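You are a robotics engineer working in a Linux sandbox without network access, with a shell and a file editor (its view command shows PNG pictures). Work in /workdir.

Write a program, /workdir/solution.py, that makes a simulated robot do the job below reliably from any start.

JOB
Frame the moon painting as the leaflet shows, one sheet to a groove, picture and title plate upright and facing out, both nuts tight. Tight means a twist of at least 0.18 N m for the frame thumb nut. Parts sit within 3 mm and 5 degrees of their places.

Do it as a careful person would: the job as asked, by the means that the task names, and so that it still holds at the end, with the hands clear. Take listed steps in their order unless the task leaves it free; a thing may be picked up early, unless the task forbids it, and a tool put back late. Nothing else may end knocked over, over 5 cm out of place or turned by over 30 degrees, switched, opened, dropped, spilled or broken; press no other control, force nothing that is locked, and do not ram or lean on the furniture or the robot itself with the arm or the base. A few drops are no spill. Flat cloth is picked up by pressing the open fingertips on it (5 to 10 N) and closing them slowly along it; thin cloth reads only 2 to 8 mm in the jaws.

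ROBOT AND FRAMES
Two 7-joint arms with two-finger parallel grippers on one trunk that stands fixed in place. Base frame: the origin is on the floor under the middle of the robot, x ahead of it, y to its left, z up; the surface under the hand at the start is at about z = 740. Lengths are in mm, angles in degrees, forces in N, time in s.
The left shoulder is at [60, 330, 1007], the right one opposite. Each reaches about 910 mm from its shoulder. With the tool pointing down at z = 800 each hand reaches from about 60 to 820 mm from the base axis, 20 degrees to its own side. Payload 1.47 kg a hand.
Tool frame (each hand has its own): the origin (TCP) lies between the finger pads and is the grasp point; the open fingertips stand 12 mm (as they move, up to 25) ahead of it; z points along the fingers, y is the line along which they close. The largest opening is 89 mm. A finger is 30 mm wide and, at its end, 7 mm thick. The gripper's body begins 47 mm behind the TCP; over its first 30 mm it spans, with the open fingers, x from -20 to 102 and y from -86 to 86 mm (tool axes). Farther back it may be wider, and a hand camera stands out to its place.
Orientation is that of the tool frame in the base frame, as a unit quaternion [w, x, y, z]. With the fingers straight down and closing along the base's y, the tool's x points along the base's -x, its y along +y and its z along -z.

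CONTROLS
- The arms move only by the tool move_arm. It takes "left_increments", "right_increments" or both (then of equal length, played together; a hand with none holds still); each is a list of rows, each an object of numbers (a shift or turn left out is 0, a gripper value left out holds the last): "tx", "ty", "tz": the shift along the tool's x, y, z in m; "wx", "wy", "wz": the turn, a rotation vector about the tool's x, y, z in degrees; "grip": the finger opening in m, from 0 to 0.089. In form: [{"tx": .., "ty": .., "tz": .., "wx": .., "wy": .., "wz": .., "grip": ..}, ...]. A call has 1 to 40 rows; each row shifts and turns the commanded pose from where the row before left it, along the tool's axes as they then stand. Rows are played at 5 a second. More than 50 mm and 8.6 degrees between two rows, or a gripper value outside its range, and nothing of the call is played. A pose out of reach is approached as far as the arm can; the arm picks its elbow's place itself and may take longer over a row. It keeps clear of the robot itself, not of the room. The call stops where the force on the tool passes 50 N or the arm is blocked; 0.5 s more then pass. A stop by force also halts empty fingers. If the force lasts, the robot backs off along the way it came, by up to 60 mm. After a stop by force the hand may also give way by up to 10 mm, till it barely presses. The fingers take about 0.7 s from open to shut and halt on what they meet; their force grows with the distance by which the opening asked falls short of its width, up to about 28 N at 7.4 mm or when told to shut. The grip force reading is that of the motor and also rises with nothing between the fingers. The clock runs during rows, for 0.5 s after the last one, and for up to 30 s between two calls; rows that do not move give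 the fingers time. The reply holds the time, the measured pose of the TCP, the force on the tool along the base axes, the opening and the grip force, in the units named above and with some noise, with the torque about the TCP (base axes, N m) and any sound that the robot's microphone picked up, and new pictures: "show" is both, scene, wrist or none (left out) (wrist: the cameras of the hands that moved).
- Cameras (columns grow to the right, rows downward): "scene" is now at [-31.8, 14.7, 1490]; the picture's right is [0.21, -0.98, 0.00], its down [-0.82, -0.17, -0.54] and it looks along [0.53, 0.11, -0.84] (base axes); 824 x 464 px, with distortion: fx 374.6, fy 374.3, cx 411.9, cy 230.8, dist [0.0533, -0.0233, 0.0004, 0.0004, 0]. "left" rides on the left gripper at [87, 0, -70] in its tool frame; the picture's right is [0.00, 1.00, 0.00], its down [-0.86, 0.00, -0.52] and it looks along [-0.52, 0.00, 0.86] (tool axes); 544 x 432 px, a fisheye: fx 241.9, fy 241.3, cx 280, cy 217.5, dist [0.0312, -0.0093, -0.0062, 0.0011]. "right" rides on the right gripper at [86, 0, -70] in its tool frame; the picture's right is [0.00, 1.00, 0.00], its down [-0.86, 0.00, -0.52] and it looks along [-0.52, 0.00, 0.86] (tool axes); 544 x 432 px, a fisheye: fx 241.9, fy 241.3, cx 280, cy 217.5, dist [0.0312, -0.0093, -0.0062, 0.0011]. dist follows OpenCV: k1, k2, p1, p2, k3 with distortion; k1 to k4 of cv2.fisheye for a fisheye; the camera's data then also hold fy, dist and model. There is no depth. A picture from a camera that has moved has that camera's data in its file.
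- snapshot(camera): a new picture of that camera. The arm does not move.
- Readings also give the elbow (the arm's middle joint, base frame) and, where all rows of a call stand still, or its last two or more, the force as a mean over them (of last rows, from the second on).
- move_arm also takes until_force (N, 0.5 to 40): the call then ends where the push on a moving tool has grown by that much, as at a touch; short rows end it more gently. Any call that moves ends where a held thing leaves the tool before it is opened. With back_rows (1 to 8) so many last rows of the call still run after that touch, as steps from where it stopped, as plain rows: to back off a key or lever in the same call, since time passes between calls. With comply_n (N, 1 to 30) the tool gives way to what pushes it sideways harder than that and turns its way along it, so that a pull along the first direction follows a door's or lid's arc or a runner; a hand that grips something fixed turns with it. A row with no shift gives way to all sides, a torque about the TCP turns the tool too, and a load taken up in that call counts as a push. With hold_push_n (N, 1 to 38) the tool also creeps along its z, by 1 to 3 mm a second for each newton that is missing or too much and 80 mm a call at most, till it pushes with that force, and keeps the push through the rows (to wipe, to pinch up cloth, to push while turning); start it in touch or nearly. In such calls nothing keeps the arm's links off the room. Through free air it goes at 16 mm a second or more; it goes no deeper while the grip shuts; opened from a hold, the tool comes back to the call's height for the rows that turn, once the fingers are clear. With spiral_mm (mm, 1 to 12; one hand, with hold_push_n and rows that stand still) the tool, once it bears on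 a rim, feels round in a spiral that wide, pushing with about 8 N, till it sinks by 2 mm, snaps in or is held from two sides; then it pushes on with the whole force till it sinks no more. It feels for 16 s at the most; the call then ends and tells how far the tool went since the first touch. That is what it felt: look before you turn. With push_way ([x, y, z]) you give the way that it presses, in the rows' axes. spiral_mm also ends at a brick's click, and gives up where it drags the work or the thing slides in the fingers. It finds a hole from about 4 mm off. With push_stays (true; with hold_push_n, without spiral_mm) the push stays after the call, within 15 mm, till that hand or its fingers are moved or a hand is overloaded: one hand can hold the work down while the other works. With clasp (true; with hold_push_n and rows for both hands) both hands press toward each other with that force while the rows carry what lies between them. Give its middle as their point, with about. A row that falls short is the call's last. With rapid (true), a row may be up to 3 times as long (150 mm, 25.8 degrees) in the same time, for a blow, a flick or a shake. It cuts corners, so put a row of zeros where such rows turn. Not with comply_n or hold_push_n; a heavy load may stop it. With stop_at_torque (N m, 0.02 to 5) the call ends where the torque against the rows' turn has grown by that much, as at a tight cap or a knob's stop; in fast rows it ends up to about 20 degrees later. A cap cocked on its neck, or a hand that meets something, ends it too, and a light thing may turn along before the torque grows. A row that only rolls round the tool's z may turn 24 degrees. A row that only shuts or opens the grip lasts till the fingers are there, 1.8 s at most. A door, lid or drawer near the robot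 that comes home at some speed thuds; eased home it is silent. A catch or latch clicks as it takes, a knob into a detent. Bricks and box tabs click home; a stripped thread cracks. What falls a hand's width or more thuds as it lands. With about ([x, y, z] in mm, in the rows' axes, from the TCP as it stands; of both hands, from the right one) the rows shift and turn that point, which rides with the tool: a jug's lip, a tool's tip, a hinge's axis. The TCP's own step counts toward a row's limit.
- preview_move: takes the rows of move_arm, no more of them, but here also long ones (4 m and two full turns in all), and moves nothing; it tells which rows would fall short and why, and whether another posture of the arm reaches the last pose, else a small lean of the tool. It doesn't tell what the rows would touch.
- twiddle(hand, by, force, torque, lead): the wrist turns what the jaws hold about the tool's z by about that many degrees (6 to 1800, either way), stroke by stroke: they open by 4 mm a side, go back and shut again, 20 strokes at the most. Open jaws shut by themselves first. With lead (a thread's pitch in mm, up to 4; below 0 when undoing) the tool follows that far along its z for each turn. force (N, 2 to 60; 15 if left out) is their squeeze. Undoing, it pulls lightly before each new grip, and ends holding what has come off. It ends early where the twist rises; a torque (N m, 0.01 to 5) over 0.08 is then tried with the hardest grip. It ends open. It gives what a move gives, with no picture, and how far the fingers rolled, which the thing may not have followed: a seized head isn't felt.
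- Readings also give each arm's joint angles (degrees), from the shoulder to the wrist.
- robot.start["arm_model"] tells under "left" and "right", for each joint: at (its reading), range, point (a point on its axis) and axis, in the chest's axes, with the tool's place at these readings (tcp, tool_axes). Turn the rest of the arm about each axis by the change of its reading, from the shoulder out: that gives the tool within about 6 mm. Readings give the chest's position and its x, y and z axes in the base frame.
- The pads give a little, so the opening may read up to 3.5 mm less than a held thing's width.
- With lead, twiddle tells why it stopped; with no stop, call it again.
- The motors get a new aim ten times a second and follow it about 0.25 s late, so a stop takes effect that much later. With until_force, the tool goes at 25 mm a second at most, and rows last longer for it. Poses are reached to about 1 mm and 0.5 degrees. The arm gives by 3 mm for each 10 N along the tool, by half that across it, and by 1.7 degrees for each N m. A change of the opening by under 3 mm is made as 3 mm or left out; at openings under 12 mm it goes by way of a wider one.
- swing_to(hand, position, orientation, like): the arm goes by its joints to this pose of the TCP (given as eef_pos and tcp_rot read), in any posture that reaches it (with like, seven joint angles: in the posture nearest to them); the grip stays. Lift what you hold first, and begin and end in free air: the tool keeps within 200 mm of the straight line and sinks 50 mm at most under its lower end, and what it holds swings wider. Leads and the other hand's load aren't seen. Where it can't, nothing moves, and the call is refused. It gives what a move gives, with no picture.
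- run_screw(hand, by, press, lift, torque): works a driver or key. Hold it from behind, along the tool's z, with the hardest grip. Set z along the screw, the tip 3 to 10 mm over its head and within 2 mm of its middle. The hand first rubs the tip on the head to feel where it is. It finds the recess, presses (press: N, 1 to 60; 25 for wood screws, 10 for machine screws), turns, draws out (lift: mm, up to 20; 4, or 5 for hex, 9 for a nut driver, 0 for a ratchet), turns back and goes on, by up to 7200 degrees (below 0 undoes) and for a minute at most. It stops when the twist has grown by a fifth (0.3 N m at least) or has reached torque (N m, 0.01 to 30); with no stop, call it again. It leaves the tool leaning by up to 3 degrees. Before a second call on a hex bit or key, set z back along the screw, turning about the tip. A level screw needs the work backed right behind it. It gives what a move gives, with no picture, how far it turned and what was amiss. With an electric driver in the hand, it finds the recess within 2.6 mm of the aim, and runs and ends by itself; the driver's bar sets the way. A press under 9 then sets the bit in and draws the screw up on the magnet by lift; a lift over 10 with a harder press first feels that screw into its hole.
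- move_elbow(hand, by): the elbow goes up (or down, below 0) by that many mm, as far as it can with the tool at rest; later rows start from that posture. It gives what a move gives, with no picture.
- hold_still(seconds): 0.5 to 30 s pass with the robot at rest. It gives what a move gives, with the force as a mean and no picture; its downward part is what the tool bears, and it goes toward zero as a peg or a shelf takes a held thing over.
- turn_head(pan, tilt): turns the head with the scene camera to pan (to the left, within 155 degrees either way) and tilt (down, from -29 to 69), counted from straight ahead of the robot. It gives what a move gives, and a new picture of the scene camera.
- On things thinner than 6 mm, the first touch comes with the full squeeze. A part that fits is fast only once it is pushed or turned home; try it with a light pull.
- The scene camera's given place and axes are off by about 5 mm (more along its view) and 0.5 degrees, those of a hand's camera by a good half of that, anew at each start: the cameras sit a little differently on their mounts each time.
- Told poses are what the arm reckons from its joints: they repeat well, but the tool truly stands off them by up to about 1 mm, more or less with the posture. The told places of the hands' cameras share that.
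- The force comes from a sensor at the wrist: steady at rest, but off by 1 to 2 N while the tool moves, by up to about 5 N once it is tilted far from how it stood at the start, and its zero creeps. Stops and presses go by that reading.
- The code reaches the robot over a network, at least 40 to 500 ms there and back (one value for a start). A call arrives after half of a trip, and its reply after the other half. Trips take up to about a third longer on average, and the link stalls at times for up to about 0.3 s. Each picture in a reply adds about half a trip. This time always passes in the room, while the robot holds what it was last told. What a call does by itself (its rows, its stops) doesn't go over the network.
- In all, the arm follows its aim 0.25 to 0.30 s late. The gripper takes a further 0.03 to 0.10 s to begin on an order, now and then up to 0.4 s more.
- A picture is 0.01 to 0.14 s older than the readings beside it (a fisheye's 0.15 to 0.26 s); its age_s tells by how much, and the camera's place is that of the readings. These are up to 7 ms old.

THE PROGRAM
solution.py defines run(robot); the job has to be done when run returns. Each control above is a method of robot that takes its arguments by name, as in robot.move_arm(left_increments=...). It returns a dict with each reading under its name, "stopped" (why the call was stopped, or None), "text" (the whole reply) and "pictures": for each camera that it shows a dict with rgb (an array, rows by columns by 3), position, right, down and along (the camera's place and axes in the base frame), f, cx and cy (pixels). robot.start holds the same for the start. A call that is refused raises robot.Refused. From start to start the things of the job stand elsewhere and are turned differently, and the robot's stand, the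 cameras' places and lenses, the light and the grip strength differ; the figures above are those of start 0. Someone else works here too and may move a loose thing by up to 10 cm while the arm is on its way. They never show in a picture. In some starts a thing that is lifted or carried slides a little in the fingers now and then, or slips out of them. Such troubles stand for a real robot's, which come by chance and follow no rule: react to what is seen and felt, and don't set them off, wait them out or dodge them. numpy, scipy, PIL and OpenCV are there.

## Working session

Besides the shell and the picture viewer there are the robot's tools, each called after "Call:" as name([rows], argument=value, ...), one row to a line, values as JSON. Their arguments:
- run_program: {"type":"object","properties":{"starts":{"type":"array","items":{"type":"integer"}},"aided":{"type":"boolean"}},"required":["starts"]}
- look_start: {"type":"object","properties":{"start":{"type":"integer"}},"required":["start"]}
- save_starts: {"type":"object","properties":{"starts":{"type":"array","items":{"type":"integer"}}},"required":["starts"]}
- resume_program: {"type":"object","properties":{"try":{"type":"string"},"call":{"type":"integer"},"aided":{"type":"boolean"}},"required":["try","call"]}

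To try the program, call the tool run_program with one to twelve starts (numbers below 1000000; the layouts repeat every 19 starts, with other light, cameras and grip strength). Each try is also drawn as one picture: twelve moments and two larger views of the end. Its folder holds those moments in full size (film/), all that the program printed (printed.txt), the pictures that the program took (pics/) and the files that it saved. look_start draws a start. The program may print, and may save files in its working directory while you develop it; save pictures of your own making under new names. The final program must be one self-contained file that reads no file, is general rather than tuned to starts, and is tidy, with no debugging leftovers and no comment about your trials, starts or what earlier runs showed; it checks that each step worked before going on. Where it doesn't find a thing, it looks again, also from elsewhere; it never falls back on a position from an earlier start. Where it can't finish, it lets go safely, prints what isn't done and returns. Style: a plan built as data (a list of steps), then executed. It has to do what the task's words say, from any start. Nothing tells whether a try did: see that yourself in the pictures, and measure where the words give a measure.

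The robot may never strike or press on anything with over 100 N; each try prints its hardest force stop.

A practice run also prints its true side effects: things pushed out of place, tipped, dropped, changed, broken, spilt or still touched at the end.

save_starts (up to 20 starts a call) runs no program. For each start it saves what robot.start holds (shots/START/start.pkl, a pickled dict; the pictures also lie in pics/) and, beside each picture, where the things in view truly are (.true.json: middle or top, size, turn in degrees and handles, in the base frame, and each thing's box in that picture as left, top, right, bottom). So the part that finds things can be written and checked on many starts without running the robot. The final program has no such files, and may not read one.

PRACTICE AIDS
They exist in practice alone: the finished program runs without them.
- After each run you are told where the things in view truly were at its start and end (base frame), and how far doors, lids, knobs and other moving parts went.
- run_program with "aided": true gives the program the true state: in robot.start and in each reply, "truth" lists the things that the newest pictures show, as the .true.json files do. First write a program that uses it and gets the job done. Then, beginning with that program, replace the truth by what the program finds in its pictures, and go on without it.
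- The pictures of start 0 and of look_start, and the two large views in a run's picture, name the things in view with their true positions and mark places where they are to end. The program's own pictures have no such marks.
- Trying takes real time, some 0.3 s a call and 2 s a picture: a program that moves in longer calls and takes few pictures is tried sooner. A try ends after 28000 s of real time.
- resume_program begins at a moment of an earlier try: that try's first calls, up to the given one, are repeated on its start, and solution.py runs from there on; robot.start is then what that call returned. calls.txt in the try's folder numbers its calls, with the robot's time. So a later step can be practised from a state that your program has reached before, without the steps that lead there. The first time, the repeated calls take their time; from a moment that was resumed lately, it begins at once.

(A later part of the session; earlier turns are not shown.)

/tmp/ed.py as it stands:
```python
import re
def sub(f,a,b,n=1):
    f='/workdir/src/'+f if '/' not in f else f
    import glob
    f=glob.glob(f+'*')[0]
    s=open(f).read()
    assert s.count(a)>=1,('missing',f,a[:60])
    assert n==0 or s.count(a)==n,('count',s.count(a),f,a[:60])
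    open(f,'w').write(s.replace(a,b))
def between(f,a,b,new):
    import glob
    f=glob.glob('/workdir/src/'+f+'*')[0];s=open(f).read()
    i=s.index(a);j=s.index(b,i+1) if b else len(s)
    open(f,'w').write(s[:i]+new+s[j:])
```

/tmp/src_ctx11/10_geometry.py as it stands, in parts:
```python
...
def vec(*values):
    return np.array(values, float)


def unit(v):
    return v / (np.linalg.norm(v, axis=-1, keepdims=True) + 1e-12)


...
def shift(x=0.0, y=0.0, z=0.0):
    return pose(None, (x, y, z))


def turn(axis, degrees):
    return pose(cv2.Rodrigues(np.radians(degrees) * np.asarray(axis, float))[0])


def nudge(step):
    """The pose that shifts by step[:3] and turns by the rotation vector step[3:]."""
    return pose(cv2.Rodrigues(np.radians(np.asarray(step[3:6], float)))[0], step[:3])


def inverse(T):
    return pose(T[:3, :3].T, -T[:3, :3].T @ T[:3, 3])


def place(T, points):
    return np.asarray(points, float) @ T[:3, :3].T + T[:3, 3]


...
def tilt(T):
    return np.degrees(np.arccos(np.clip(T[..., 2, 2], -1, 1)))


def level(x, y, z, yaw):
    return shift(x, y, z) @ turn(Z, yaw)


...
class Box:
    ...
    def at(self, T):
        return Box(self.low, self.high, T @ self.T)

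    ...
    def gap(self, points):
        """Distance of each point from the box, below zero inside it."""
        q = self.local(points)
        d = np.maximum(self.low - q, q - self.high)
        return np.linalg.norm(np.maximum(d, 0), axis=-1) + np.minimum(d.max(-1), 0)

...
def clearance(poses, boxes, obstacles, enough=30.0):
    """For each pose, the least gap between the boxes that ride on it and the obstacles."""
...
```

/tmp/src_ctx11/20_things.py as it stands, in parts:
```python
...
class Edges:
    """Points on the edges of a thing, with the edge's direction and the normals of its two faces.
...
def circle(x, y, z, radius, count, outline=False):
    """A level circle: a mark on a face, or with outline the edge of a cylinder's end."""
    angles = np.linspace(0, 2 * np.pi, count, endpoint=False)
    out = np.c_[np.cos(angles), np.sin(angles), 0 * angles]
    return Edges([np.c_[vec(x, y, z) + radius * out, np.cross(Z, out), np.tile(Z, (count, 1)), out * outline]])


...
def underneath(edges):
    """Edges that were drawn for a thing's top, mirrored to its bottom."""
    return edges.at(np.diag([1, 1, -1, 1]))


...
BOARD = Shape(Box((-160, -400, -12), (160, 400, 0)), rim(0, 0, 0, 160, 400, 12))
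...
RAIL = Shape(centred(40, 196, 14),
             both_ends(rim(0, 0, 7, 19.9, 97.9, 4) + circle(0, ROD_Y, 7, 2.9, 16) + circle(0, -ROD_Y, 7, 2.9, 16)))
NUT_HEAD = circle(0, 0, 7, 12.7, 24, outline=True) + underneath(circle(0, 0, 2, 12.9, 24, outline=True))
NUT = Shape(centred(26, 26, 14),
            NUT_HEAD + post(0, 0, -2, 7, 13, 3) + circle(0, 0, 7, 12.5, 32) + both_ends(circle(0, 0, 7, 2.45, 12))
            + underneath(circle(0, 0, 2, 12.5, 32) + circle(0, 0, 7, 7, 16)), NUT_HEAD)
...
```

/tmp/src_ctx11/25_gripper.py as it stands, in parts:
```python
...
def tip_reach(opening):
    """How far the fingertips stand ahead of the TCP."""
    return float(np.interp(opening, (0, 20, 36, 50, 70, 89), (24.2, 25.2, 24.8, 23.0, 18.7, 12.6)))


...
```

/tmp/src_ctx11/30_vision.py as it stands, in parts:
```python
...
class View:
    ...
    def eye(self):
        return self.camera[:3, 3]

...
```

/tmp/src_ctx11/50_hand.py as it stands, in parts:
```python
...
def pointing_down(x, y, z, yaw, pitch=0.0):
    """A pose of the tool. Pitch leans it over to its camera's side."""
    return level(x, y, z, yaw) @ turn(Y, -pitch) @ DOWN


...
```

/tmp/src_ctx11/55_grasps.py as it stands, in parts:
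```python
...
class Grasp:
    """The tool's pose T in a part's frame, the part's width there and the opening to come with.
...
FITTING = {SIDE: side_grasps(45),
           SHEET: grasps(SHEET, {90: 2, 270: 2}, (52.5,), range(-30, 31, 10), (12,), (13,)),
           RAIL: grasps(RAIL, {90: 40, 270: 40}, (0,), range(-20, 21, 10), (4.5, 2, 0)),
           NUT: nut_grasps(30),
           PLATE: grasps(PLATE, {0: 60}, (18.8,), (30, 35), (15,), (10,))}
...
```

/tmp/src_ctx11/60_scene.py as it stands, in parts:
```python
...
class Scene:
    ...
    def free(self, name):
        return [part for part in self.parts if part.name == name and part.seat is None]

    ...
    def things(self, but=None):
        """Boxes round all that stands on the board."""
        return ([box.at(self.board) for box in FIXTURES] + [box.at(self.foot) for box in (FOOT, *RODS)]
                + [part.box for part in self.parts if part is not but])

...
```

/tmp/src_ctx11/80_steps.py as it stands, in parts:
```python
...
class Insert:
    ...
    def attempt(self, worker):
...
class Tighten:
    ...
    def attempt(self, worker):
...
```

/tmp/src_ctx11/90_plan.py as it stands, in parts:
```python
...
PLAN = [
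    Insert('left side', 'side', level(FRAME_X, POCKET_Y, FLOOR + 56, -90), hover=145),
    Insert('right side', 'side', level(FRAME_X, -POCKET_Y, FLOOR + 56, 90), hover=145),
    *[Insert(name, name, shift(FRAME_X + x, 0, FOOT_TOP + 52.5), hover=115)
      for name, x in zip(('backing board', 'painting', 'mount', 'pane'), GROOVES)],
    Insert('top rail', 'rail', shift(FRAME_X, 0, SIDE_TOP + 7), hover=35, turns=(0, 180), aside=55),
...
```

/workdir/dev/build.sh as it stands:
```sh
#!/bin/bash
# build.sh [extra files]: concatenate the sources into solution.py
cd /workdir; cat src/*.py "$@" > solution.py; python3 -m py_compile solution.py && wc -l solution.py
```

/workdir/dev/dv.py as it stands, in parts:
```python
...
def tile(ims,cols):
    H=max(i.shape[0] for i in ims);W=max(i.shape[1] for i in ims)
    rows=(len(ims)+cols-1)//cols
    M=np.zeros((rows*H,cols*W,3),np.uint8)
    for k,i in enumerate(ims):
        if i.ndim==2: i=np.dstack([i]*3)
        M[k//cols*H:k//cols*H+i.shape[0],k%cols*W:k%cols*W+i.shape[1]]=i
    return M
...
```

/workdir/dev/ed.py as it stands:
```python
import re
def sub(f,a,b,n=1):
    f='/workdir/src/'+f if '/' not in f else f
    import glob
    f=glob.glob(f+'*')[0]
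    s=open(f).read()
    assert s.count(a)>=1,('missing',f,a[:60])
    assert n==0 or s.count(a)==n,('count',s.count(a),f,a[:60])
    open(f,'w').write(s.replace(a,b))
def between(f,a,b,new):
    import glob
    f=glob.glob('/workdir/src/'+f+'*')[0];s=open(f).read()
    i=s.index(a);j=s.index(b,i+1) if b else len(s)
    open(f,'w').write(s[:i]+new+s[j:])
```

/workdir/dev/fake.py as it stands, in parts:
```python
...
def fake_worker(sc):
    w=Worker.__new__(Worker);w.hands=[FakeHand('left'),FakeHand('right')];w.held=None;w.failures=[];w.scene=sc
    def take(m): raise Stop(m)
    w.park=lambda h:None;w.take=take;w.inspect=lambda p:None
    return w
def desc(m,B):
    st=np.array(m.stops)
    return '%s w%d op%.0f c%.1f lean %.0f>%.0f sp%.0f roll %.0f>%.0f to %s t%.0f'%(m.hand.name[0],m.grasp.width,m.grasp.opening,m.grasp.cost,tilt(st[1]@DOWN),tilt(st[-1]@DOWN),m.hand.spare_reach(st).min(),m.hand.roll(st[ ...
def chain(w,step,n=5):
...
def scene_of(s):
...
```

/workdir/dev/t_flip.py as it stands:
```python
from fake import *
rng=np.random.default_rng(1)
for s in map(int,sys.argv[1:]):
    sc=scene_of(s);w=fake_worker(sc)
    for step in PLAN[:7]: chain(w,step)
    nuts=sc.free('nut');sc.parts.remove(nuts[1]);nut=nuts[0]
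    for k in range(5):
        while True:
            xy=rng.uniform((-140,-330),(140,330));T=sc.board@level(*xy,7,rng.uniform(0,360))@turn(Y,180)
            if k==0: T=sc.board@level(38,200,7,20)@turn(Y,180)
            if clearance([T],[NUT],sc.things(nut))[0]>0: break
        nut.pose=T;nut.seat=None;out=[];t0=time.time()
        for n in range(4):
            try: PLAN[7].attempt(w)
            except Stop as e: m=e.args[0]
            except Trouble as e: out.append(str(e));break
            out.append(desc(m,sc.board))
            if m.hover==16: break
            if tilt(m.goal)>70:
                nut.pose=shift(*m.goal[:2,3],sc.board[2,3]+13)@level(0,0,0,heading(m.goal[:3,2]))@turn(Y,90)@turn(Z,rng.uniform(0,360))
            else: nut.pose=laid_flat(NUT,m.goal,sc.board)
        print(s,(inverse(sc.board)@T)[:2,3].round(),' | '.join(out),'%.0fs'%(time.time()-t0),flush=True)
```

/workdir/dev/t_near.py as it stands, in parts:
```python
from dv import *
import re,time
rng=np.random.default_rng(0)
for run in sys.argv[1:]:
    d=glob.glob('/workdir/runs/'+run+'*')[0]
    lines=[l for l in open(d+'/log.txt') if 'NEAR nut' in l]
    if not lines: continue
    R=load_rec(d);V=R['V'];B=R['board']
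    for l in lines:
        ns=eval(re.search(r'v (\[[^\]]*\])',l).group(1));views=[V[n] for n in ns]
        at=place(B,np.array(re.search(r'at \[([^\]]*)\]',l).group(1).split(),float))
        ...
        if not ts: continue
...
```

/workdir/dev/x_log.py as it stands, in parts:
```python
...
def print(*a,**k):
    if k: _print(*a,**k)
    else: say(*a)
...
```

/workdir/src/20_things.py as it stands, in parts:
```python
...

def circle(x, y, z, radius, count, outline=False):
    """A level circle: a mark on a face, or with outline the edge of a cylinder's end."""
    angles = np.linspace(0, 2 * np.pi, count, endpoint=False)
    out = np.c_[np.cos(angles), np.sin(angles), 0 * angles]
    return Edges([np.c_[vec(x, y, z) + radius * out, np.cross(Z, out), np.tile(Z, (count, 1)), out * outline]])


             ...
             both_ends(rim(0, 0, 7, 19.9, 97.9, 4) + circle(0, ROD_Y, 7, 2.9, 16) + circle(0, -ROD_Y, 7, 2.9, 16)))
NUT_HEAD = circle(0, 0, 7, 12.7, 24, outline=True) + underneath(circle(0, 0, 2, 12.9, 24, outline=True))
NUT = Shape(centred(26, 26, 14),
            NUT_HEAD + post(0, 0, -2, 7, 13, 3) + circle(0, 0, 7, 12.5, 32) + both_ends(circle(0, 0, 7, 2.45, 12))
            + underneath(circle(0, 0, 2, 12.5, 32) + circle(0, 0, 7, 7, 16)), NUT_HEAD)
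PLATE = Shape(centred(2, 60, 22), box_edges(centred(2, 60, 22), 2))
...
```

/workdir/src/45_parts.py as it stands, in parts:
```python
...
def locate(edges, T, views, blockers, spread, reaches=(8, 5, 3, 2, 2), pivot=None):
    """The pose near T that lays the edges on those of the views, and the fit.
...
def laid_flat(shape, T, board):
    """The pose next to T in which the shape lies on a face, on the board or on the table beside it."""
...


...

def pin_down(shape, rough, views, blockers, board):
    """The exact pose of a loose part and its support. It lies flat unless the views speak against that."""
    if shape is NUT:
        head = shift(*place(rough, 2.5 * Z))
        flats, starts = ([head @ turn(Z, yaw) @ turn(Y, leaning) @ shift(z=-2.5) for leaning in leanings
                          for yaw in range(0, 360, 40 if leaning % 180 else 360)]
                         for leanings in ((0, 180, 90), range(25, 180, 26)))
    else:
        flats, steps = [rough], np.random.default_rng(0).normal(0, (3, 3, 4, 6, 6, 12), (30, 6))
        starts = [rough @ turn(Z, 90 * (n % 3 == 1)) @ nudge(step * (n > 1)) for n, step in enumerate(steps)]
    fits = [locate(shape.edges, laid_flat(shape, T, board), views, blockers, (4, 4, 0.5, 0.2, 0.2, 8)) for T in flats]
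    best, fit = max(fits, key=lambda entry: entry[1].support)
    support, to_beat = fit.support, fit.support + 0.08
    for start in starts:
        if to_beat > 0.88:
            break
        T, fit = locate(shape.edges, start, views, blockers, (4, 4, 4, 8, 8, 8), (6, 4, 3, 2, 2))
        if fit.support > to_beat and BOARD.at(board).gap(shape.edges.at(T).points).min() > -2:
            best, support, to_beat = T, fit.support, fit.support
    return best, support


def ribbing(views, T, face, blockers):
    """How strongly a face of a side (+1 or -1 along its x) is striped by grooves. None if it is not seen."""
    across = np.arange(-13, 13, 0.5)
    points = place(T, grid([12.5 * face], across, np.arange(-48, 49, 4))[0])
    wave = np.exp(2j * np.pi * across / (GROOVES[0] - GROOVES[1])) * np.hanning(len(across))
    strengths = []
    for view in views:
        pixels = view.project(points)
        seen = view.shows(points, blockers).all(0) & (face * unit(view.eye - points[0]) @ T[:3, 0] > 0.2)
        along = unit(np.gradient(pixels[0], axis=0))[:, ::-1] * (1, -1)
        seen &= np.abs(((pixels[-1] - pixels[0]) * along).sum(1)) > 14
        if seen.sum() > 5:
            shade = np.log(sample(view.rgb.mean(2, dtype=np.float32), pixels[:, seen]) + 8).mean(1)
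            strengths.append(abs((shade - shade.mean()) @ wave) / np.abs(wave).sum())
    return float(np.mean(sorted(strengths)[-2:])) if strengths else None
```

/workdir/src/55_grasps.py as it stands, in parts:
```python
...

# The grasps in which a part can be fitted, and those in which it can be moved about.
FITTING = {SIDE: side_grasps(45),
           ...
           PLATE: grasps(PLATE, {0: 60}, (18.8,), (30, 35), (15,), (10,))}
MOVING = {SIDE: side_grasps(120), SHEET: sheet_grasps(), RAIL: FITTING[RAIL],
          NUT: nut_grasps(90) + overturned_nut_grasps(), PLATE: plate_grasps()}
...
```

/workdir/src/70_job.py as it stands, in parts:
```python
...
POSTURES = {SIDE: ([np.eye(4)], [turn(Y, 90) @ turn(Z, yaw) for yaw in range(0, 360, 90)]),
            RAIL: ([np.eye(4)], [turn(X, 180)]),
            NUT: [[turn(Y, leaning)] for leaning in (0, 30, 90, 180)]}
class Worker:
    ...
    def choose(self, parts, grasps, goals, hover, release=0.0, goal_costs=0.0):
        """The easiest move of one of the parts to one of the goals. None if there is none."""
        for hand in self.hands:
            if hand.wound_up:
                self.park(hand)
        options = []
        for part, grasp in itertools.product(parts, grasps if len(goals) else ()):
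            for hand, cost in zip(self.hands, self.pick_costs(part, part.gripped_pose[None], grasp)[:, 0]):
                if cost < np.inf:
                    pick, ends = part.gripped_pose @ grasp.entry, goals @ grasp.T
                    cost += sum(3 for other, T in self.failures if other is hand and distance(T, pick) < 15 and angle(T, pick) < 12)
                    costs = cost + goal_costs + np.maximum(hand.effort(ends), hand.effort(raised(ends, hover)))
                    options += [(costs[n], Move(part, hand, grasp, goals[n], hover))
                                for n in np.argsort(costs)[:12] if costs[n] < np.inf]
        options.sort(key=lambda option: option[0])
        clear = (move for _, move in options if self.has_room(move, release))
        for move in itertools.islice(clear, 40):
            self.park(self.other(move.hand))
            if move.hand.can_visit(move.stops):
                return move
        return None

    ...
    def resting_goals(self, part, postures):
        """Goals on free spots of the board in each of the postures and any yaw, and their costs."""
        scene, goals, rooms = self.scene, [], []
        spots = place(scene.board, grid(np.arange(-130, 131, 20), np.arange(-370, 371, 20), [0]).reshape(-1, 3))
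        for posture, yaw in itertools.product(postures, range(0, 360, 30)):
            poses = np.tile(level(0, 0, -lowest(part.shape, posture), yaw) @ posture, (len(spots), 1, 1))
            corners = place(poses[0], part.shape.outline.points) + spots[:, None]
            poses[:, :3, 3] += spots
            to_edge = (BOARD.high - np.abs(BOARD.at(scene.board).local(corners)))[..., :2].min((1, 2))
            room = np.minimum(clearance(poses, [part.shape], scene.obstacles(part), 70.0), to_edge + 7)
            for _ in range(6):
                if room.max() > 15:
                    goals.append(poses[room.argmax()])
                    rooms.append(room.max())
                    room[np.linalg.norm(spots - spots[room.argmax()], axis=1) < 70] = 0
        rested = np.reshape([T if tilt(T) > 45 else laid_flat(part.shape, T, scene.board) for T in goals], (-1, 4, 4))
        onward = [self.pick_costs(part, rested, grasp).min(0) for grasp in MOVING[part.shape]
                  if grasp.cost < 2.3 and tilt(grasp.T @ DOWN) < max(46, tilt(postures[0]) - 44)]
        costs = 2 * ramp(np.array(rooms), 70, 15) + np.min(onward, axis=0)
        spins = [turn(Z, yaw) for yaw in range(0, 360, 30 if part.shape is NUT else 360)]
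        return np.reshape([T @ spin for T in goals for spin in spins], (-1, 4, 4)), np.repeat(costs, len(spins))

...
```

View /tmp/n.png

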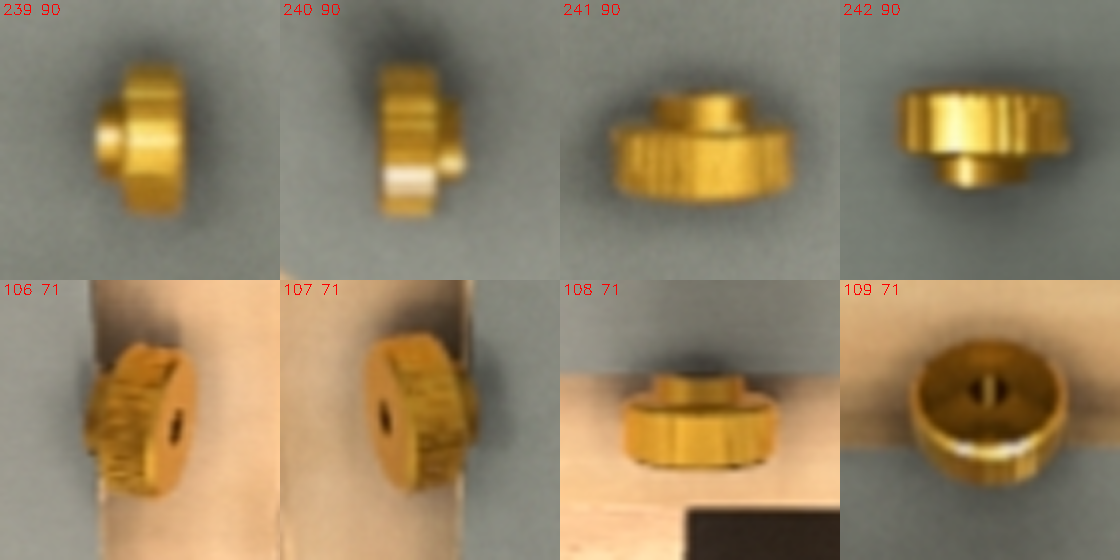

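```bash
cd /workdir; cat > /tmp/e1.py <<'EOF'
exec(open('/workdir/dev/ed.py').read())
sub('10','''def circle(x, y, z, radius, count, outline=False):
    """A level circle: a mark on a face, or with outline the edge of a cylinder's end."""''','''def circle(x, y, z, radius, count, flare=None):
    """A level circle: a mark on a face, or with a flare the top of a cone that widens so (0 for a cylinder)."""''')
sub('10','''    return Edges([np.c_[vec(x, y, z) + radius * out, np.cross(Z, out), np.tile(Z, (count, 1)), out * outline]])''',
'''    flank = 0 * out if flare is None else unit(out + flare * Z)
    return Edges([np.c_[vec(x, y, z) + radius * out, np.cross(Z, out), np.tile(Z, (count, 1)), flank]])''')
sub('20','circle(0, 0, 7, 12.7, 24, outline=True) + underneath(circle(0, 0, 2, 12.9, 24, outline=True))','circle(0, 0, 7, 12.7, 24, flare=0) + underneath(circle(0, 0, 2, 12.9, 24, flare=0))')
sub('20','''            + underneath(circle(0, 0, 2, 12.5, 32) + circle(0, 0, 7, 7, 16)), NUT_HEAD)''','''            + underneath(circle(0, 0, 2, 12.5, 32) + circle(0, 0, 7, 7, 16) + circle(0, 0, 7, 7, 32, flare=1.2)), NUT_HEAD)''')
between('45','''def pin_down''','''def ribbing''','''def pin_down(shape, rough, views, blockers, board):
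    """The exact pose of a loose part and its support. It lies flat unless the views speak against that."""
    def fitted(start):
        T, fit = locate(shape.edges, start, views, blockers, (4, 4, 4, 8, 8, 8), (6, 4, 3, 2, 2))
        return T, fit.support * (BOARD.at(board).gap(shape.edges.at(T).points).min() > -2)

    if shape is NUT:
        head = shift(*place(rough, 2.5 * Z))
        flats, starts = ([head @ turn(Z, yaw) @ turn(Y, leaning) @ shift(z=-2.5) for leaning in leanings
                          for yaw in range(0, 360, 40 if leaning % 180 else 360)]
                         for leanings in ((0, 180, 90), range(25, 180, 26)))
    else:
        flats, steps = [rough], np.random.default_rng(0).normal(0, (3, 3, 4, 6, 6, 12), (30, 6))
        starts = [rough @ turn(Z, 90 * (n % 3 == 1)) @ nudge(step * (n > 1)) for n, step in enumerate(steps)]
    fits = [locate(shape.edges, laid_flat(shape, T, board), views, blockers, (4, 4, 0.5, 0.2, 0.2, 8)) for T in flats]
    best, fit = max(fits, key=lambda entry: entry[1].support)
    support, to_beat = fit.support, fit.support + 0.08
    for start in starts:
        if to_beat > 0.88:
            break
        T, merit = fitted(start)
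        if merit > to_beat:
            best, support, to_beat = T, merit, merit
    if shape is NUT and 45 < tilt(best) < 135:      # its collar may be on the other side of its head
        return max((best, support), fitted(best @ shift(z=5) @ turn(Y, 180)), key=lambda entry: entry[1])
    return best, support


''')
EOF
python3 /tmp/e1.py; cd dev; (python3 t_near.py 040_start70 039_start70 $(cd ../runs; ls -d 038*) > /tmp/a.txt 2>&1 &) ; python3 t_near.py 040_start71 039_start71 $(cd ../runs; ls -d 037* 036* 035* 034*) > /tmp/b.txt 2>&1; sleep 30; cat /tmp/a.txt /tmp/b.txt | grep -v "True tilt 180 (was 180) /180.*s $"
```

```text
040_start70 19 True tilt 90 (was 87) /90 head 150/-121 [ 0.81  0.42 -1.31] 3.6s 
040_start70 120 True tilt 90 (was 90) /90 head -88/2 [ 0.03  0.77 -1.02] 4.1s 
040_start70 134 True tilt 90 (was 74) /90 head 119/29 [ 0.39  0.21 -1.22] 4.3s 
040_start70 151 True tilt 90 (was 81) /90 head 119/29 [ 0.22 -0.13 -1.24] 4.1s 
040_start70 169 True tilt 90 (was 81) /90 head 119/29 [ 0.55  0.02 -1.2 ] 3.9s 
040_start70 183 True tilt 90 (was 82) /90 head 121/-149 [ 0.35  0.24 -1.2 ] 4.4s 
040_start70 197 True tilt 90 (was 81) /90 head 120/-150 [ 0.41  0.33 -1.18] 3.6s 
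040_start70 221 True tilt 90 (was 78) /90 head 119/-151 [-0.21  0.17 -1.22] 4.2s 
040_start70 239 True tilt 90 (was 94) /90 head -46/-136 [-3.35  3.68 -1.25] 7.9s BAD
038_start68 84 True tilt 90 (was 94) /90 head -153/119 [-0.26 -0.62 -0.51] 3.7s 
038_start73 74 True tilt 29 (was 29) /26 head 175/16 [0.83 0.83 0.3 ] 1.8s 
040_start71 19 True tilt 90 (was 94) /90 head -152/-59 [ 0.96  0.35 -0.72] 4.6s 
040_start71 36 True tilt 93 (was 93) /90 head -151/-59 [1.09 0.66 0.49] 3.8s 
040_start71 50 True tilt 90 (was 92) /90 head -87/1 [ 0.38  1.79 -0.69] 0.8s 
040_start71 113 True tilt 180 (was 8) /180 head -16/166 [ 0.07  0.56 -0.25] 7.3s 
040_start71 127 True tilt 180 (was 9) /180 head -139/108 [ 0.1   0.95 -0.1 ] 7.5s 
040_start71 141 True tilt 180 (was 4) /180 head -175/76 [-0.25  0.33 -0.38] 8.1s 
040_start71 169 True tilt 180 (was 4) /180 head -108/-179 [ 0.08  0.48 -0.33] 8.4s 
034_start44 51 True tilt 53 (was 53) /51 head 1/84 [ 0.8   0.2  -0.52] 3.9s 
034_start54 60 True tilt 30 (was 30) /26 head -175/16 [-0.3   0.52 -0.41] 3.8s 
036_start61 41 True tilt 20 (was 20) /21 head 171/-72 [-0.29 -1.93 -0.01] 8.0s 
036_start62 106 True tilt 107 (was 73) /71 head 0/-32 [-4.1   0.76  0.01] 4.1s BAD
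036_start63 75 True tilt 51 (was 51) /51 head -0/84 [1.82 0.76 0.  ] 4.1s 
036_start63 100 True tilt 44 (was 44) /42 head 0/83 [ 1.21  0.53 -0.36] 3.7s Traceback (most recent call last):
  File "/tmp/e1.py", line 2, in <module>
    sub('10','''def circle(x, y, z, radius, count, outline=False):
    ~~~^^^^^^^^^^^^^^^^^^^^^^^^^^^^^^^^^^^^^^^^^^^^^^^^^^^^^^^^^^^
        """A level circle: a mark on a face, or with outline the edge of a cylinder's end."""''','''def circle(x, y, z, radius, count, flare=None):
        ^^^^^^^^^^^^^^^^^^^^^^^^^^^^^^^^^^^^^^^^^^^^^^^^^^^^^^^^^^^^^^^^^^^^^^^^^^^^^^^^^^^^^^^^^^^^^^^^^^^^^^^^^^^^^^^^^^^^^^^^^^^^^^^^^^^^^^^^^^^
        """A level circle: a mark on a face, or with a flare the top of a cone that widens so (0 for a cylinder)."""''')
        ^^^^^^^^^^^^^^^^^^^^^^^^^^^^^^^^^^^^^^^^^^^^^^^^^^^^^^^^^^^^^^^^^^^^^^^^^^^^^^^^^^^^^^^^^^^^^^^^^^^^^^^^^^^^^^^^
  File "<string>", line 7, in sub
AssertionError: ('missing', '/workdir/src/10_geometry.py', 'def circle(x, y, z, radius, count, outline=False):\n    """A ')
```

```bash
cd /workdir; grep -n "def circle" src/*; diff -r src /tmp/src_ctx11 | head -40; pgrep -af t_near
```

```text
src/20_things.py:46:def circle(x, y, z, radius, count, outline=False):
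diff -r src/45_parts.py /tmp/src_ctx11/45_parts.py
38c38
<     up = 2 if shape is RAIL else int(np.abs(T[2, :3]).argmax())
---
>     up = 2 if shape is NUT or shape is RAIL else int(np.abs(T[2, :3]).argmax())
53,56c53,55
<         head = shift(*place(rough, 2.5 * Z))
<         flats, starts = ([head @ turn(Z, yaw) @ turn(Y, leaning) @ shift(z=-2.5) for leaning in leanings
<                           for yaw in range(0, 360, 40 if leaning % 180 else 360)]
<                          for leanings in ((0, 180, 90), range(25, 180, 26)))
---
>         flats = [pose(None, rough[:3, 3]) @ turn(Y, leaning) for leaning in (0, 180)]
>         starts = [pose(turn(Z, yaw)[:3, :3], place(rough, 2.5 * Z)) @ turn(Y, leaning) @ shift(z=-2.5)
>                   for yaw in range(0, 360, 45) for leaning in range(25, 180, 26)]
67c66
<         if fit.support > to_beat and BOARD.at(board).gap(shape.edges.at(T).points).min() > -2:
---
>         if fit.support > to_beat:
```

```bash
cd /workdir; sed -i "s/^sub('10',/sub('20',/" /tmp/e1.py; python3 /tmp/e1.py && { cd dev; python3 t_near.py 040_start70 039_start70 $(cd ../runs; ls -d 038*) > /tmp/a.txt 2>&1 & cd /workdir/dev; python3 t_near.py 040_start71 039_start71 $(cd ../runs; ls -d 036* 034*) > /tmp/b.txt 2>&1; wait; cat /tmp/a.txt /tmp/b.txt | grep -v "True tilt 180 (was 180) /180.*s $"; }
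```

```text
040_start70 19 True tilt 90 (was 87) /90 head 150/-121 [ 0.68  0.48 -1.35] 4.1s 
040_start70 120 True tilt 90 (was 90) /90 head -87/2 [ 0.02  0.55 -1.01] 4.2s 
040_start70 134 True tilt 90 (was 74) /90 head 118/29 [ 0.18  0.43 -1.25] 4.3s 
040_start70 151 True tilt 90 (was 81) /90 head 119/29 [ 0.07  0.29 -1.14] 4.4s 
040_start70 169 True tilt 90 (was 81) /90 head 119/29 [ 0.42  0.21 -1.18] 4.4s 
040_start70 183 True tilt 90 (was 82) /90 head 121/-149 [ 0.23  0.39 -1.22] 4.2s 
040_start70 197 True tilt 90 (was 81) /90 head 120/-150 [ 0.3   0.43 -1.2 ] 4.1s 
040_start70 221 True tilt 90 (was 78) /90 head 119/-151 [-0.33  0.37 -1.26] 4.0s 
040_start70 239 True tilt 90 (was 94) /90 head 132/-136 [-0.7  -0.07 -1.18] 8.1s 
038_start68 84 True tilt 90 (was 94) /90 head -154/119 [-0.45 -0.92 -0.47] 4.3s 
038_start73 74 True tilt 28 (was 29) /26 head 176/16 [0.84 0.87 0.19] 1.3s 
040_start71 19 True tilt 90 (was 94) /90 head -152/-59 [ 0.8   0.23 -0.76] 4.4s 
040_start71 36 True tilt 90 (was 93) /90 head -152/-59 [ 0.9   0.38 -0.59] 4.4s 
040_start71 50 True tilt 90 (was 92) /90 head -87/1 [ 0.33  1.59 -0.69] 1.4s 
040_start71 113 True tilt 180 (was 8) /180 head -16/166 [ 0.07  0.56 -0.25] 8.4s 
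040_start71 127 True tilt 180 (was 9) /180 head -139/108 [ 0.1   0.95 -0.1 ] 7.4s 
040_start71 141 True tilt 180 (was 4) /180 head -175/76 [-0.25  0.33 -0.38] 8.5s 
040_start71 169 True tilt 180 (was 4) /180 head -108/-179 [ 0.08  0.48 -0.33] 7.7s 
034_start44 51 True tilt 53 (was 53) /51 head 1/84 [ 0.81  0.2  -0.56] 3.4s 
034_start54 60 True tilt 30 (was 30) /26 head -175/16 [-0.29  0.52 -0.41] 3.7s 
036_start61 41 True tilt 20 (was 20) /21 head -165/-72 [-0.23 -1.94 -0.03] 6.7s 
036_start62 106 True tilt 71 (was 73) /71 head -177/-32 [ 0.83  0.97 -1.58] 3.2s 
036_start63 75 True tilt 51 (was 51) /51 head 0/84 [1.86 0.79 0.02] 3.3s 
036_start63 100 True tilt 38 (was 44) /42 head -1/83 [ 1.11  0.54 -0.7 ] 3.0s 
```

```bash
cd /workdir; python3 - <<'EOF'
exec(open('/workdir/dev/ed.py').read())
sub('70','np.argsort(costs)[:12] if','np.argsort(costs)[:36] if')
EOF
cd dev; sed -i '/^print(.---.)/,$d' t_nomove.py; (time python3 t_nomove.py 040_start71 5 | grep -v "^   ") 2>&1 | tail -8 & python3 t_flip.py 24 ; wait
```

```text
0.0 864 672 0
29.999999999999993 864 720 0
90.0 864 240 4
180.0 864 672 40

real	0m11.188s
user	0m10.707s
sys	0m0.379s
24 [ 38. 200.] l w26 op40 c1.0 lean 60>30 sp312 roll 26>45 to [-90, 150, 13] t90 | l w26 op46 c1.4 lean 32>30 sp427 roll 52>-100 to [-90, 150, 10] t30 | l w26 op46 c0.0 lean 0>0 sp246 roll -102>-84 to [38, 83, 155] t0 21s
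24 [-53. -51.] l w26 op40 c1.0 lean 60>30 sp312 roll 11>45 to [-90, 150, 13] t90 | l w26 op46 c0.7 lean 30>30 sp428 roll 49>-100 to [-90, 150, 10] t30 | l w26 op46 c0.0 lean 0>0 sp246 roll 78>-84 to [38, 83, 155] t0 23s
24 [  14. -312.] r w26 op40 c1.0 lean 45>45 sp239 roll 74>-36 to [-90, -10, 13] t90 | l w26 op46 c0.7 lean 45>17 sp436 roll -50>89 to [-90, 150, 10] t30 | l w26 op46 c0.0 lean 0>0 sp246 roll 78>-9 to [38, 83, 155] t0 22s
24 [-48. 190.] l w26 op40 c1.0 lean 60>30 sp312 roll 29>45 to [-90, 150, 13] t90 | l w26 op46 c0.7 lean 45>17 sp453 roll 50>89 to [-90, 150, 10] t30 | l w26 op46 c0.0 lean 0>0 sp246 roll -102>-84 to [38, 83, 155] t0 22s
24 [-102.  -64.] r w26 op40 c1.0 lean 45>45 sp302 roll -109>-36 to [-90, -10, 13] t90 | l w26 op46 c0.7 lean 30>30 sp400 roll -48>-100 to [-90, 150, 10] t30 | l w26 op46 c0.0 lean 0>0 sp246 roll 78>-69 to [38, 83, 155] t0 27s
```

```bash
cd /workdir; python3 - <<'EOF'
exec(open('/workdir/dev/ed.py').read())
sub('55','''# The grasps in which a part can be fitted''','''def edgewise_rail_grasps():
    """Grasps on the faces of a rail that stands on its narrow edge."""
    return [Grasp(turn(Y, side) @ pointing_down(0, 0, 20, yaw) @ shift(z=12 - tip_reach(14)), 14, 34, 1)
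            for side in (90, -90) for yaw in (90, 270)]


# The grasps in which a part can be fitted''')
sub('55',"RAIL: FITTING[RAIL],","RAIL: FITTING[RAIL] + edgewise_rail_grasps(),")
sub('70',"RAIL: ([np.eye(4)], [turn(X, 180)]),","RAIL: ([np.eye(4)], [turn(Y, 50), turn(Y, -50)]),")
EOF
cd dev; cat > t_rail.py <<'EOF'
from fake import *
rng=np.random.default_rng(1)
for s in map(int,sys.argv[1:]):
    sc=scene_of(s);w=fake_worker(sc)
    for step in PLAN[:6]: chain(w,step)
    rail=sc.free('rail')[0]
    for k in range(5):
        while True:
            xy=rng.uniform((-140,-330),(140,330));T=sc.board@level(*xy,20,rng.uniform(0,360))@turn(Y,90)
            if clearance([T],[RAIL],sc.things(rail))[0]>0: break
        rail.pose=T;rail.seat=None;out=[];t0=time.time()
        for n in range(4):
            try: PLAN[6].attempt(w)
            except Stop as e: m=e.args[0]
            except Trouble as e: out.append(str(e));break
            out.append(desc(m,sc.board))
            if m.hover==35: break
            rail.pose=laid_flat(RAIL,m.goal,sc.board)
        print(s,(inverse(sc.board)@T)[:2,3].round(),' | '.join(out),'%.0fs'%(time.time()-t0),flush=True)
EOF
python3 t_rail.py 24 & python3 t_rail.py 25; wait
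```

```text
25 [-132.  167.] the rail cannot be taken where it is 1s
25 [-48. 190.] the rail cannot be taken where it is 1s
24 [-132.  167.] the rail cannot be taken where it is 1s
25 [-61. -10.] the rail cannot be taken where it is 1s
24 [-48. 190.] the rail cannot be taken where it is 1s
25 [129. 148.] the rail cannot be taken where it is 1s
24 [-61. -10.] the rail cannot be taken where it is 1s
25 [ -62. -224.] the rail cannot be taken where it is 1s
24 [129. 148.] the rail cannot be taken where it is 1s
24 [ -62. -224.] the rail cannot be taken where it is 1s
```

```bash
cd /workdir; python3 - <<'EOF'
exec(open('/workdir/dev/ed.py').read())
sub('70',"T if tilt(T) > 45 else","T if tilt(T) > 60 else")
EOF
cd dev; python3 t_rail.py 24 & python3 t_rail.py 25; wait
```

```text
25 [-132.  167.] l w14 op34 c1.0 lean 0>40 sp414 roll 104>-61 to [-90, -10, 20] t50 | l w40 op64 c0.0 lean 0>0 sp196 roll -63>-70 to [38, -1, 135] t0 2s
24 [-132.  167.] l w14 op34 c1.0 lean 0>40 sp453 roll -59>78 to [-110, 290, 20] t50 | l w40 op64 c0.0 lean 0>0 sp214 roll -101>-60 to [38, 0, 135] t0 2s
25 [-48. 190.] l w14 op34 c1.0 lean 0>40 sp334 roll 16>-61 to [-90, -10, 20] t50 | l w40 op64 c0.0 lean 0>0 sp196 roll -63>-70 to [38, -1, 135] t0 2s
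24 [-48. 190.] l w14 op34 c1.0 lean 0>40 sp382 roll 28>-46 to [-90, -10, 20] t50 | l w40 op64 c0.0 lean 0>0 sp214 roll -48>-60 to [38, 0, 135] t0 1s
25 [-61. -10.] l w14 op34 c1.0 lean 0>40 sp308 roll -71>-61 to [-90, -10, 20] t50 | l w40 op64 c0.0 lean 0>0 sp196 roll -63>-70 to [38, -1, 135] t0 1s
24 [-61. -10.] l w14 op34 c1.0 lean 0>40 sp316 roll -58>-46 to [-90, -10, 20] t50 | l w40 op64 c0.0 lean 0>0 sp214 roll -48>-60 to [38, 0, 135] t0 1s
25 [129. 148.] l w14 op34 c1.0 lean 0>40 sp163 roll 107>-61 to [-90, -10, 20] t50 | l w40 op64 c0.0 lean 0>0 sp196 roll -63>-70 to [38, -1, 135] t0 1s
25 [ -62. -224.] l w14 op34 c1.0 lean 0>40 sp182 roll -53>-61 to [-90, -10, 20] t50 | l w40 op64 c0.0 lean 0>0 sp196 roll -63>-70 to [38, -1, 135] t0 2s
24 [129. 148.] l w14 op34 c1.0 lean 0>40 sp208 roll 115>-46 to [-90, -10, 20] t50 | l w40 op64 c0.0 lean 0>0 sp214 roll -48>-60 to [38, 0, 135] t0 2s
24 [ -62. -224.] r w14 op34 c1.0 lean 0>40 sp301 roll -46>-32 to [-90, -10, 20] t50 | l w40 op64 c0.0 lean 0>0 sp214 roll -48>-60 to [38, 0, 135] t0 1s
```

```bash
cd /workdir; dev/build.sh dev/x_log.py
```

```text
2358 solution.py
```

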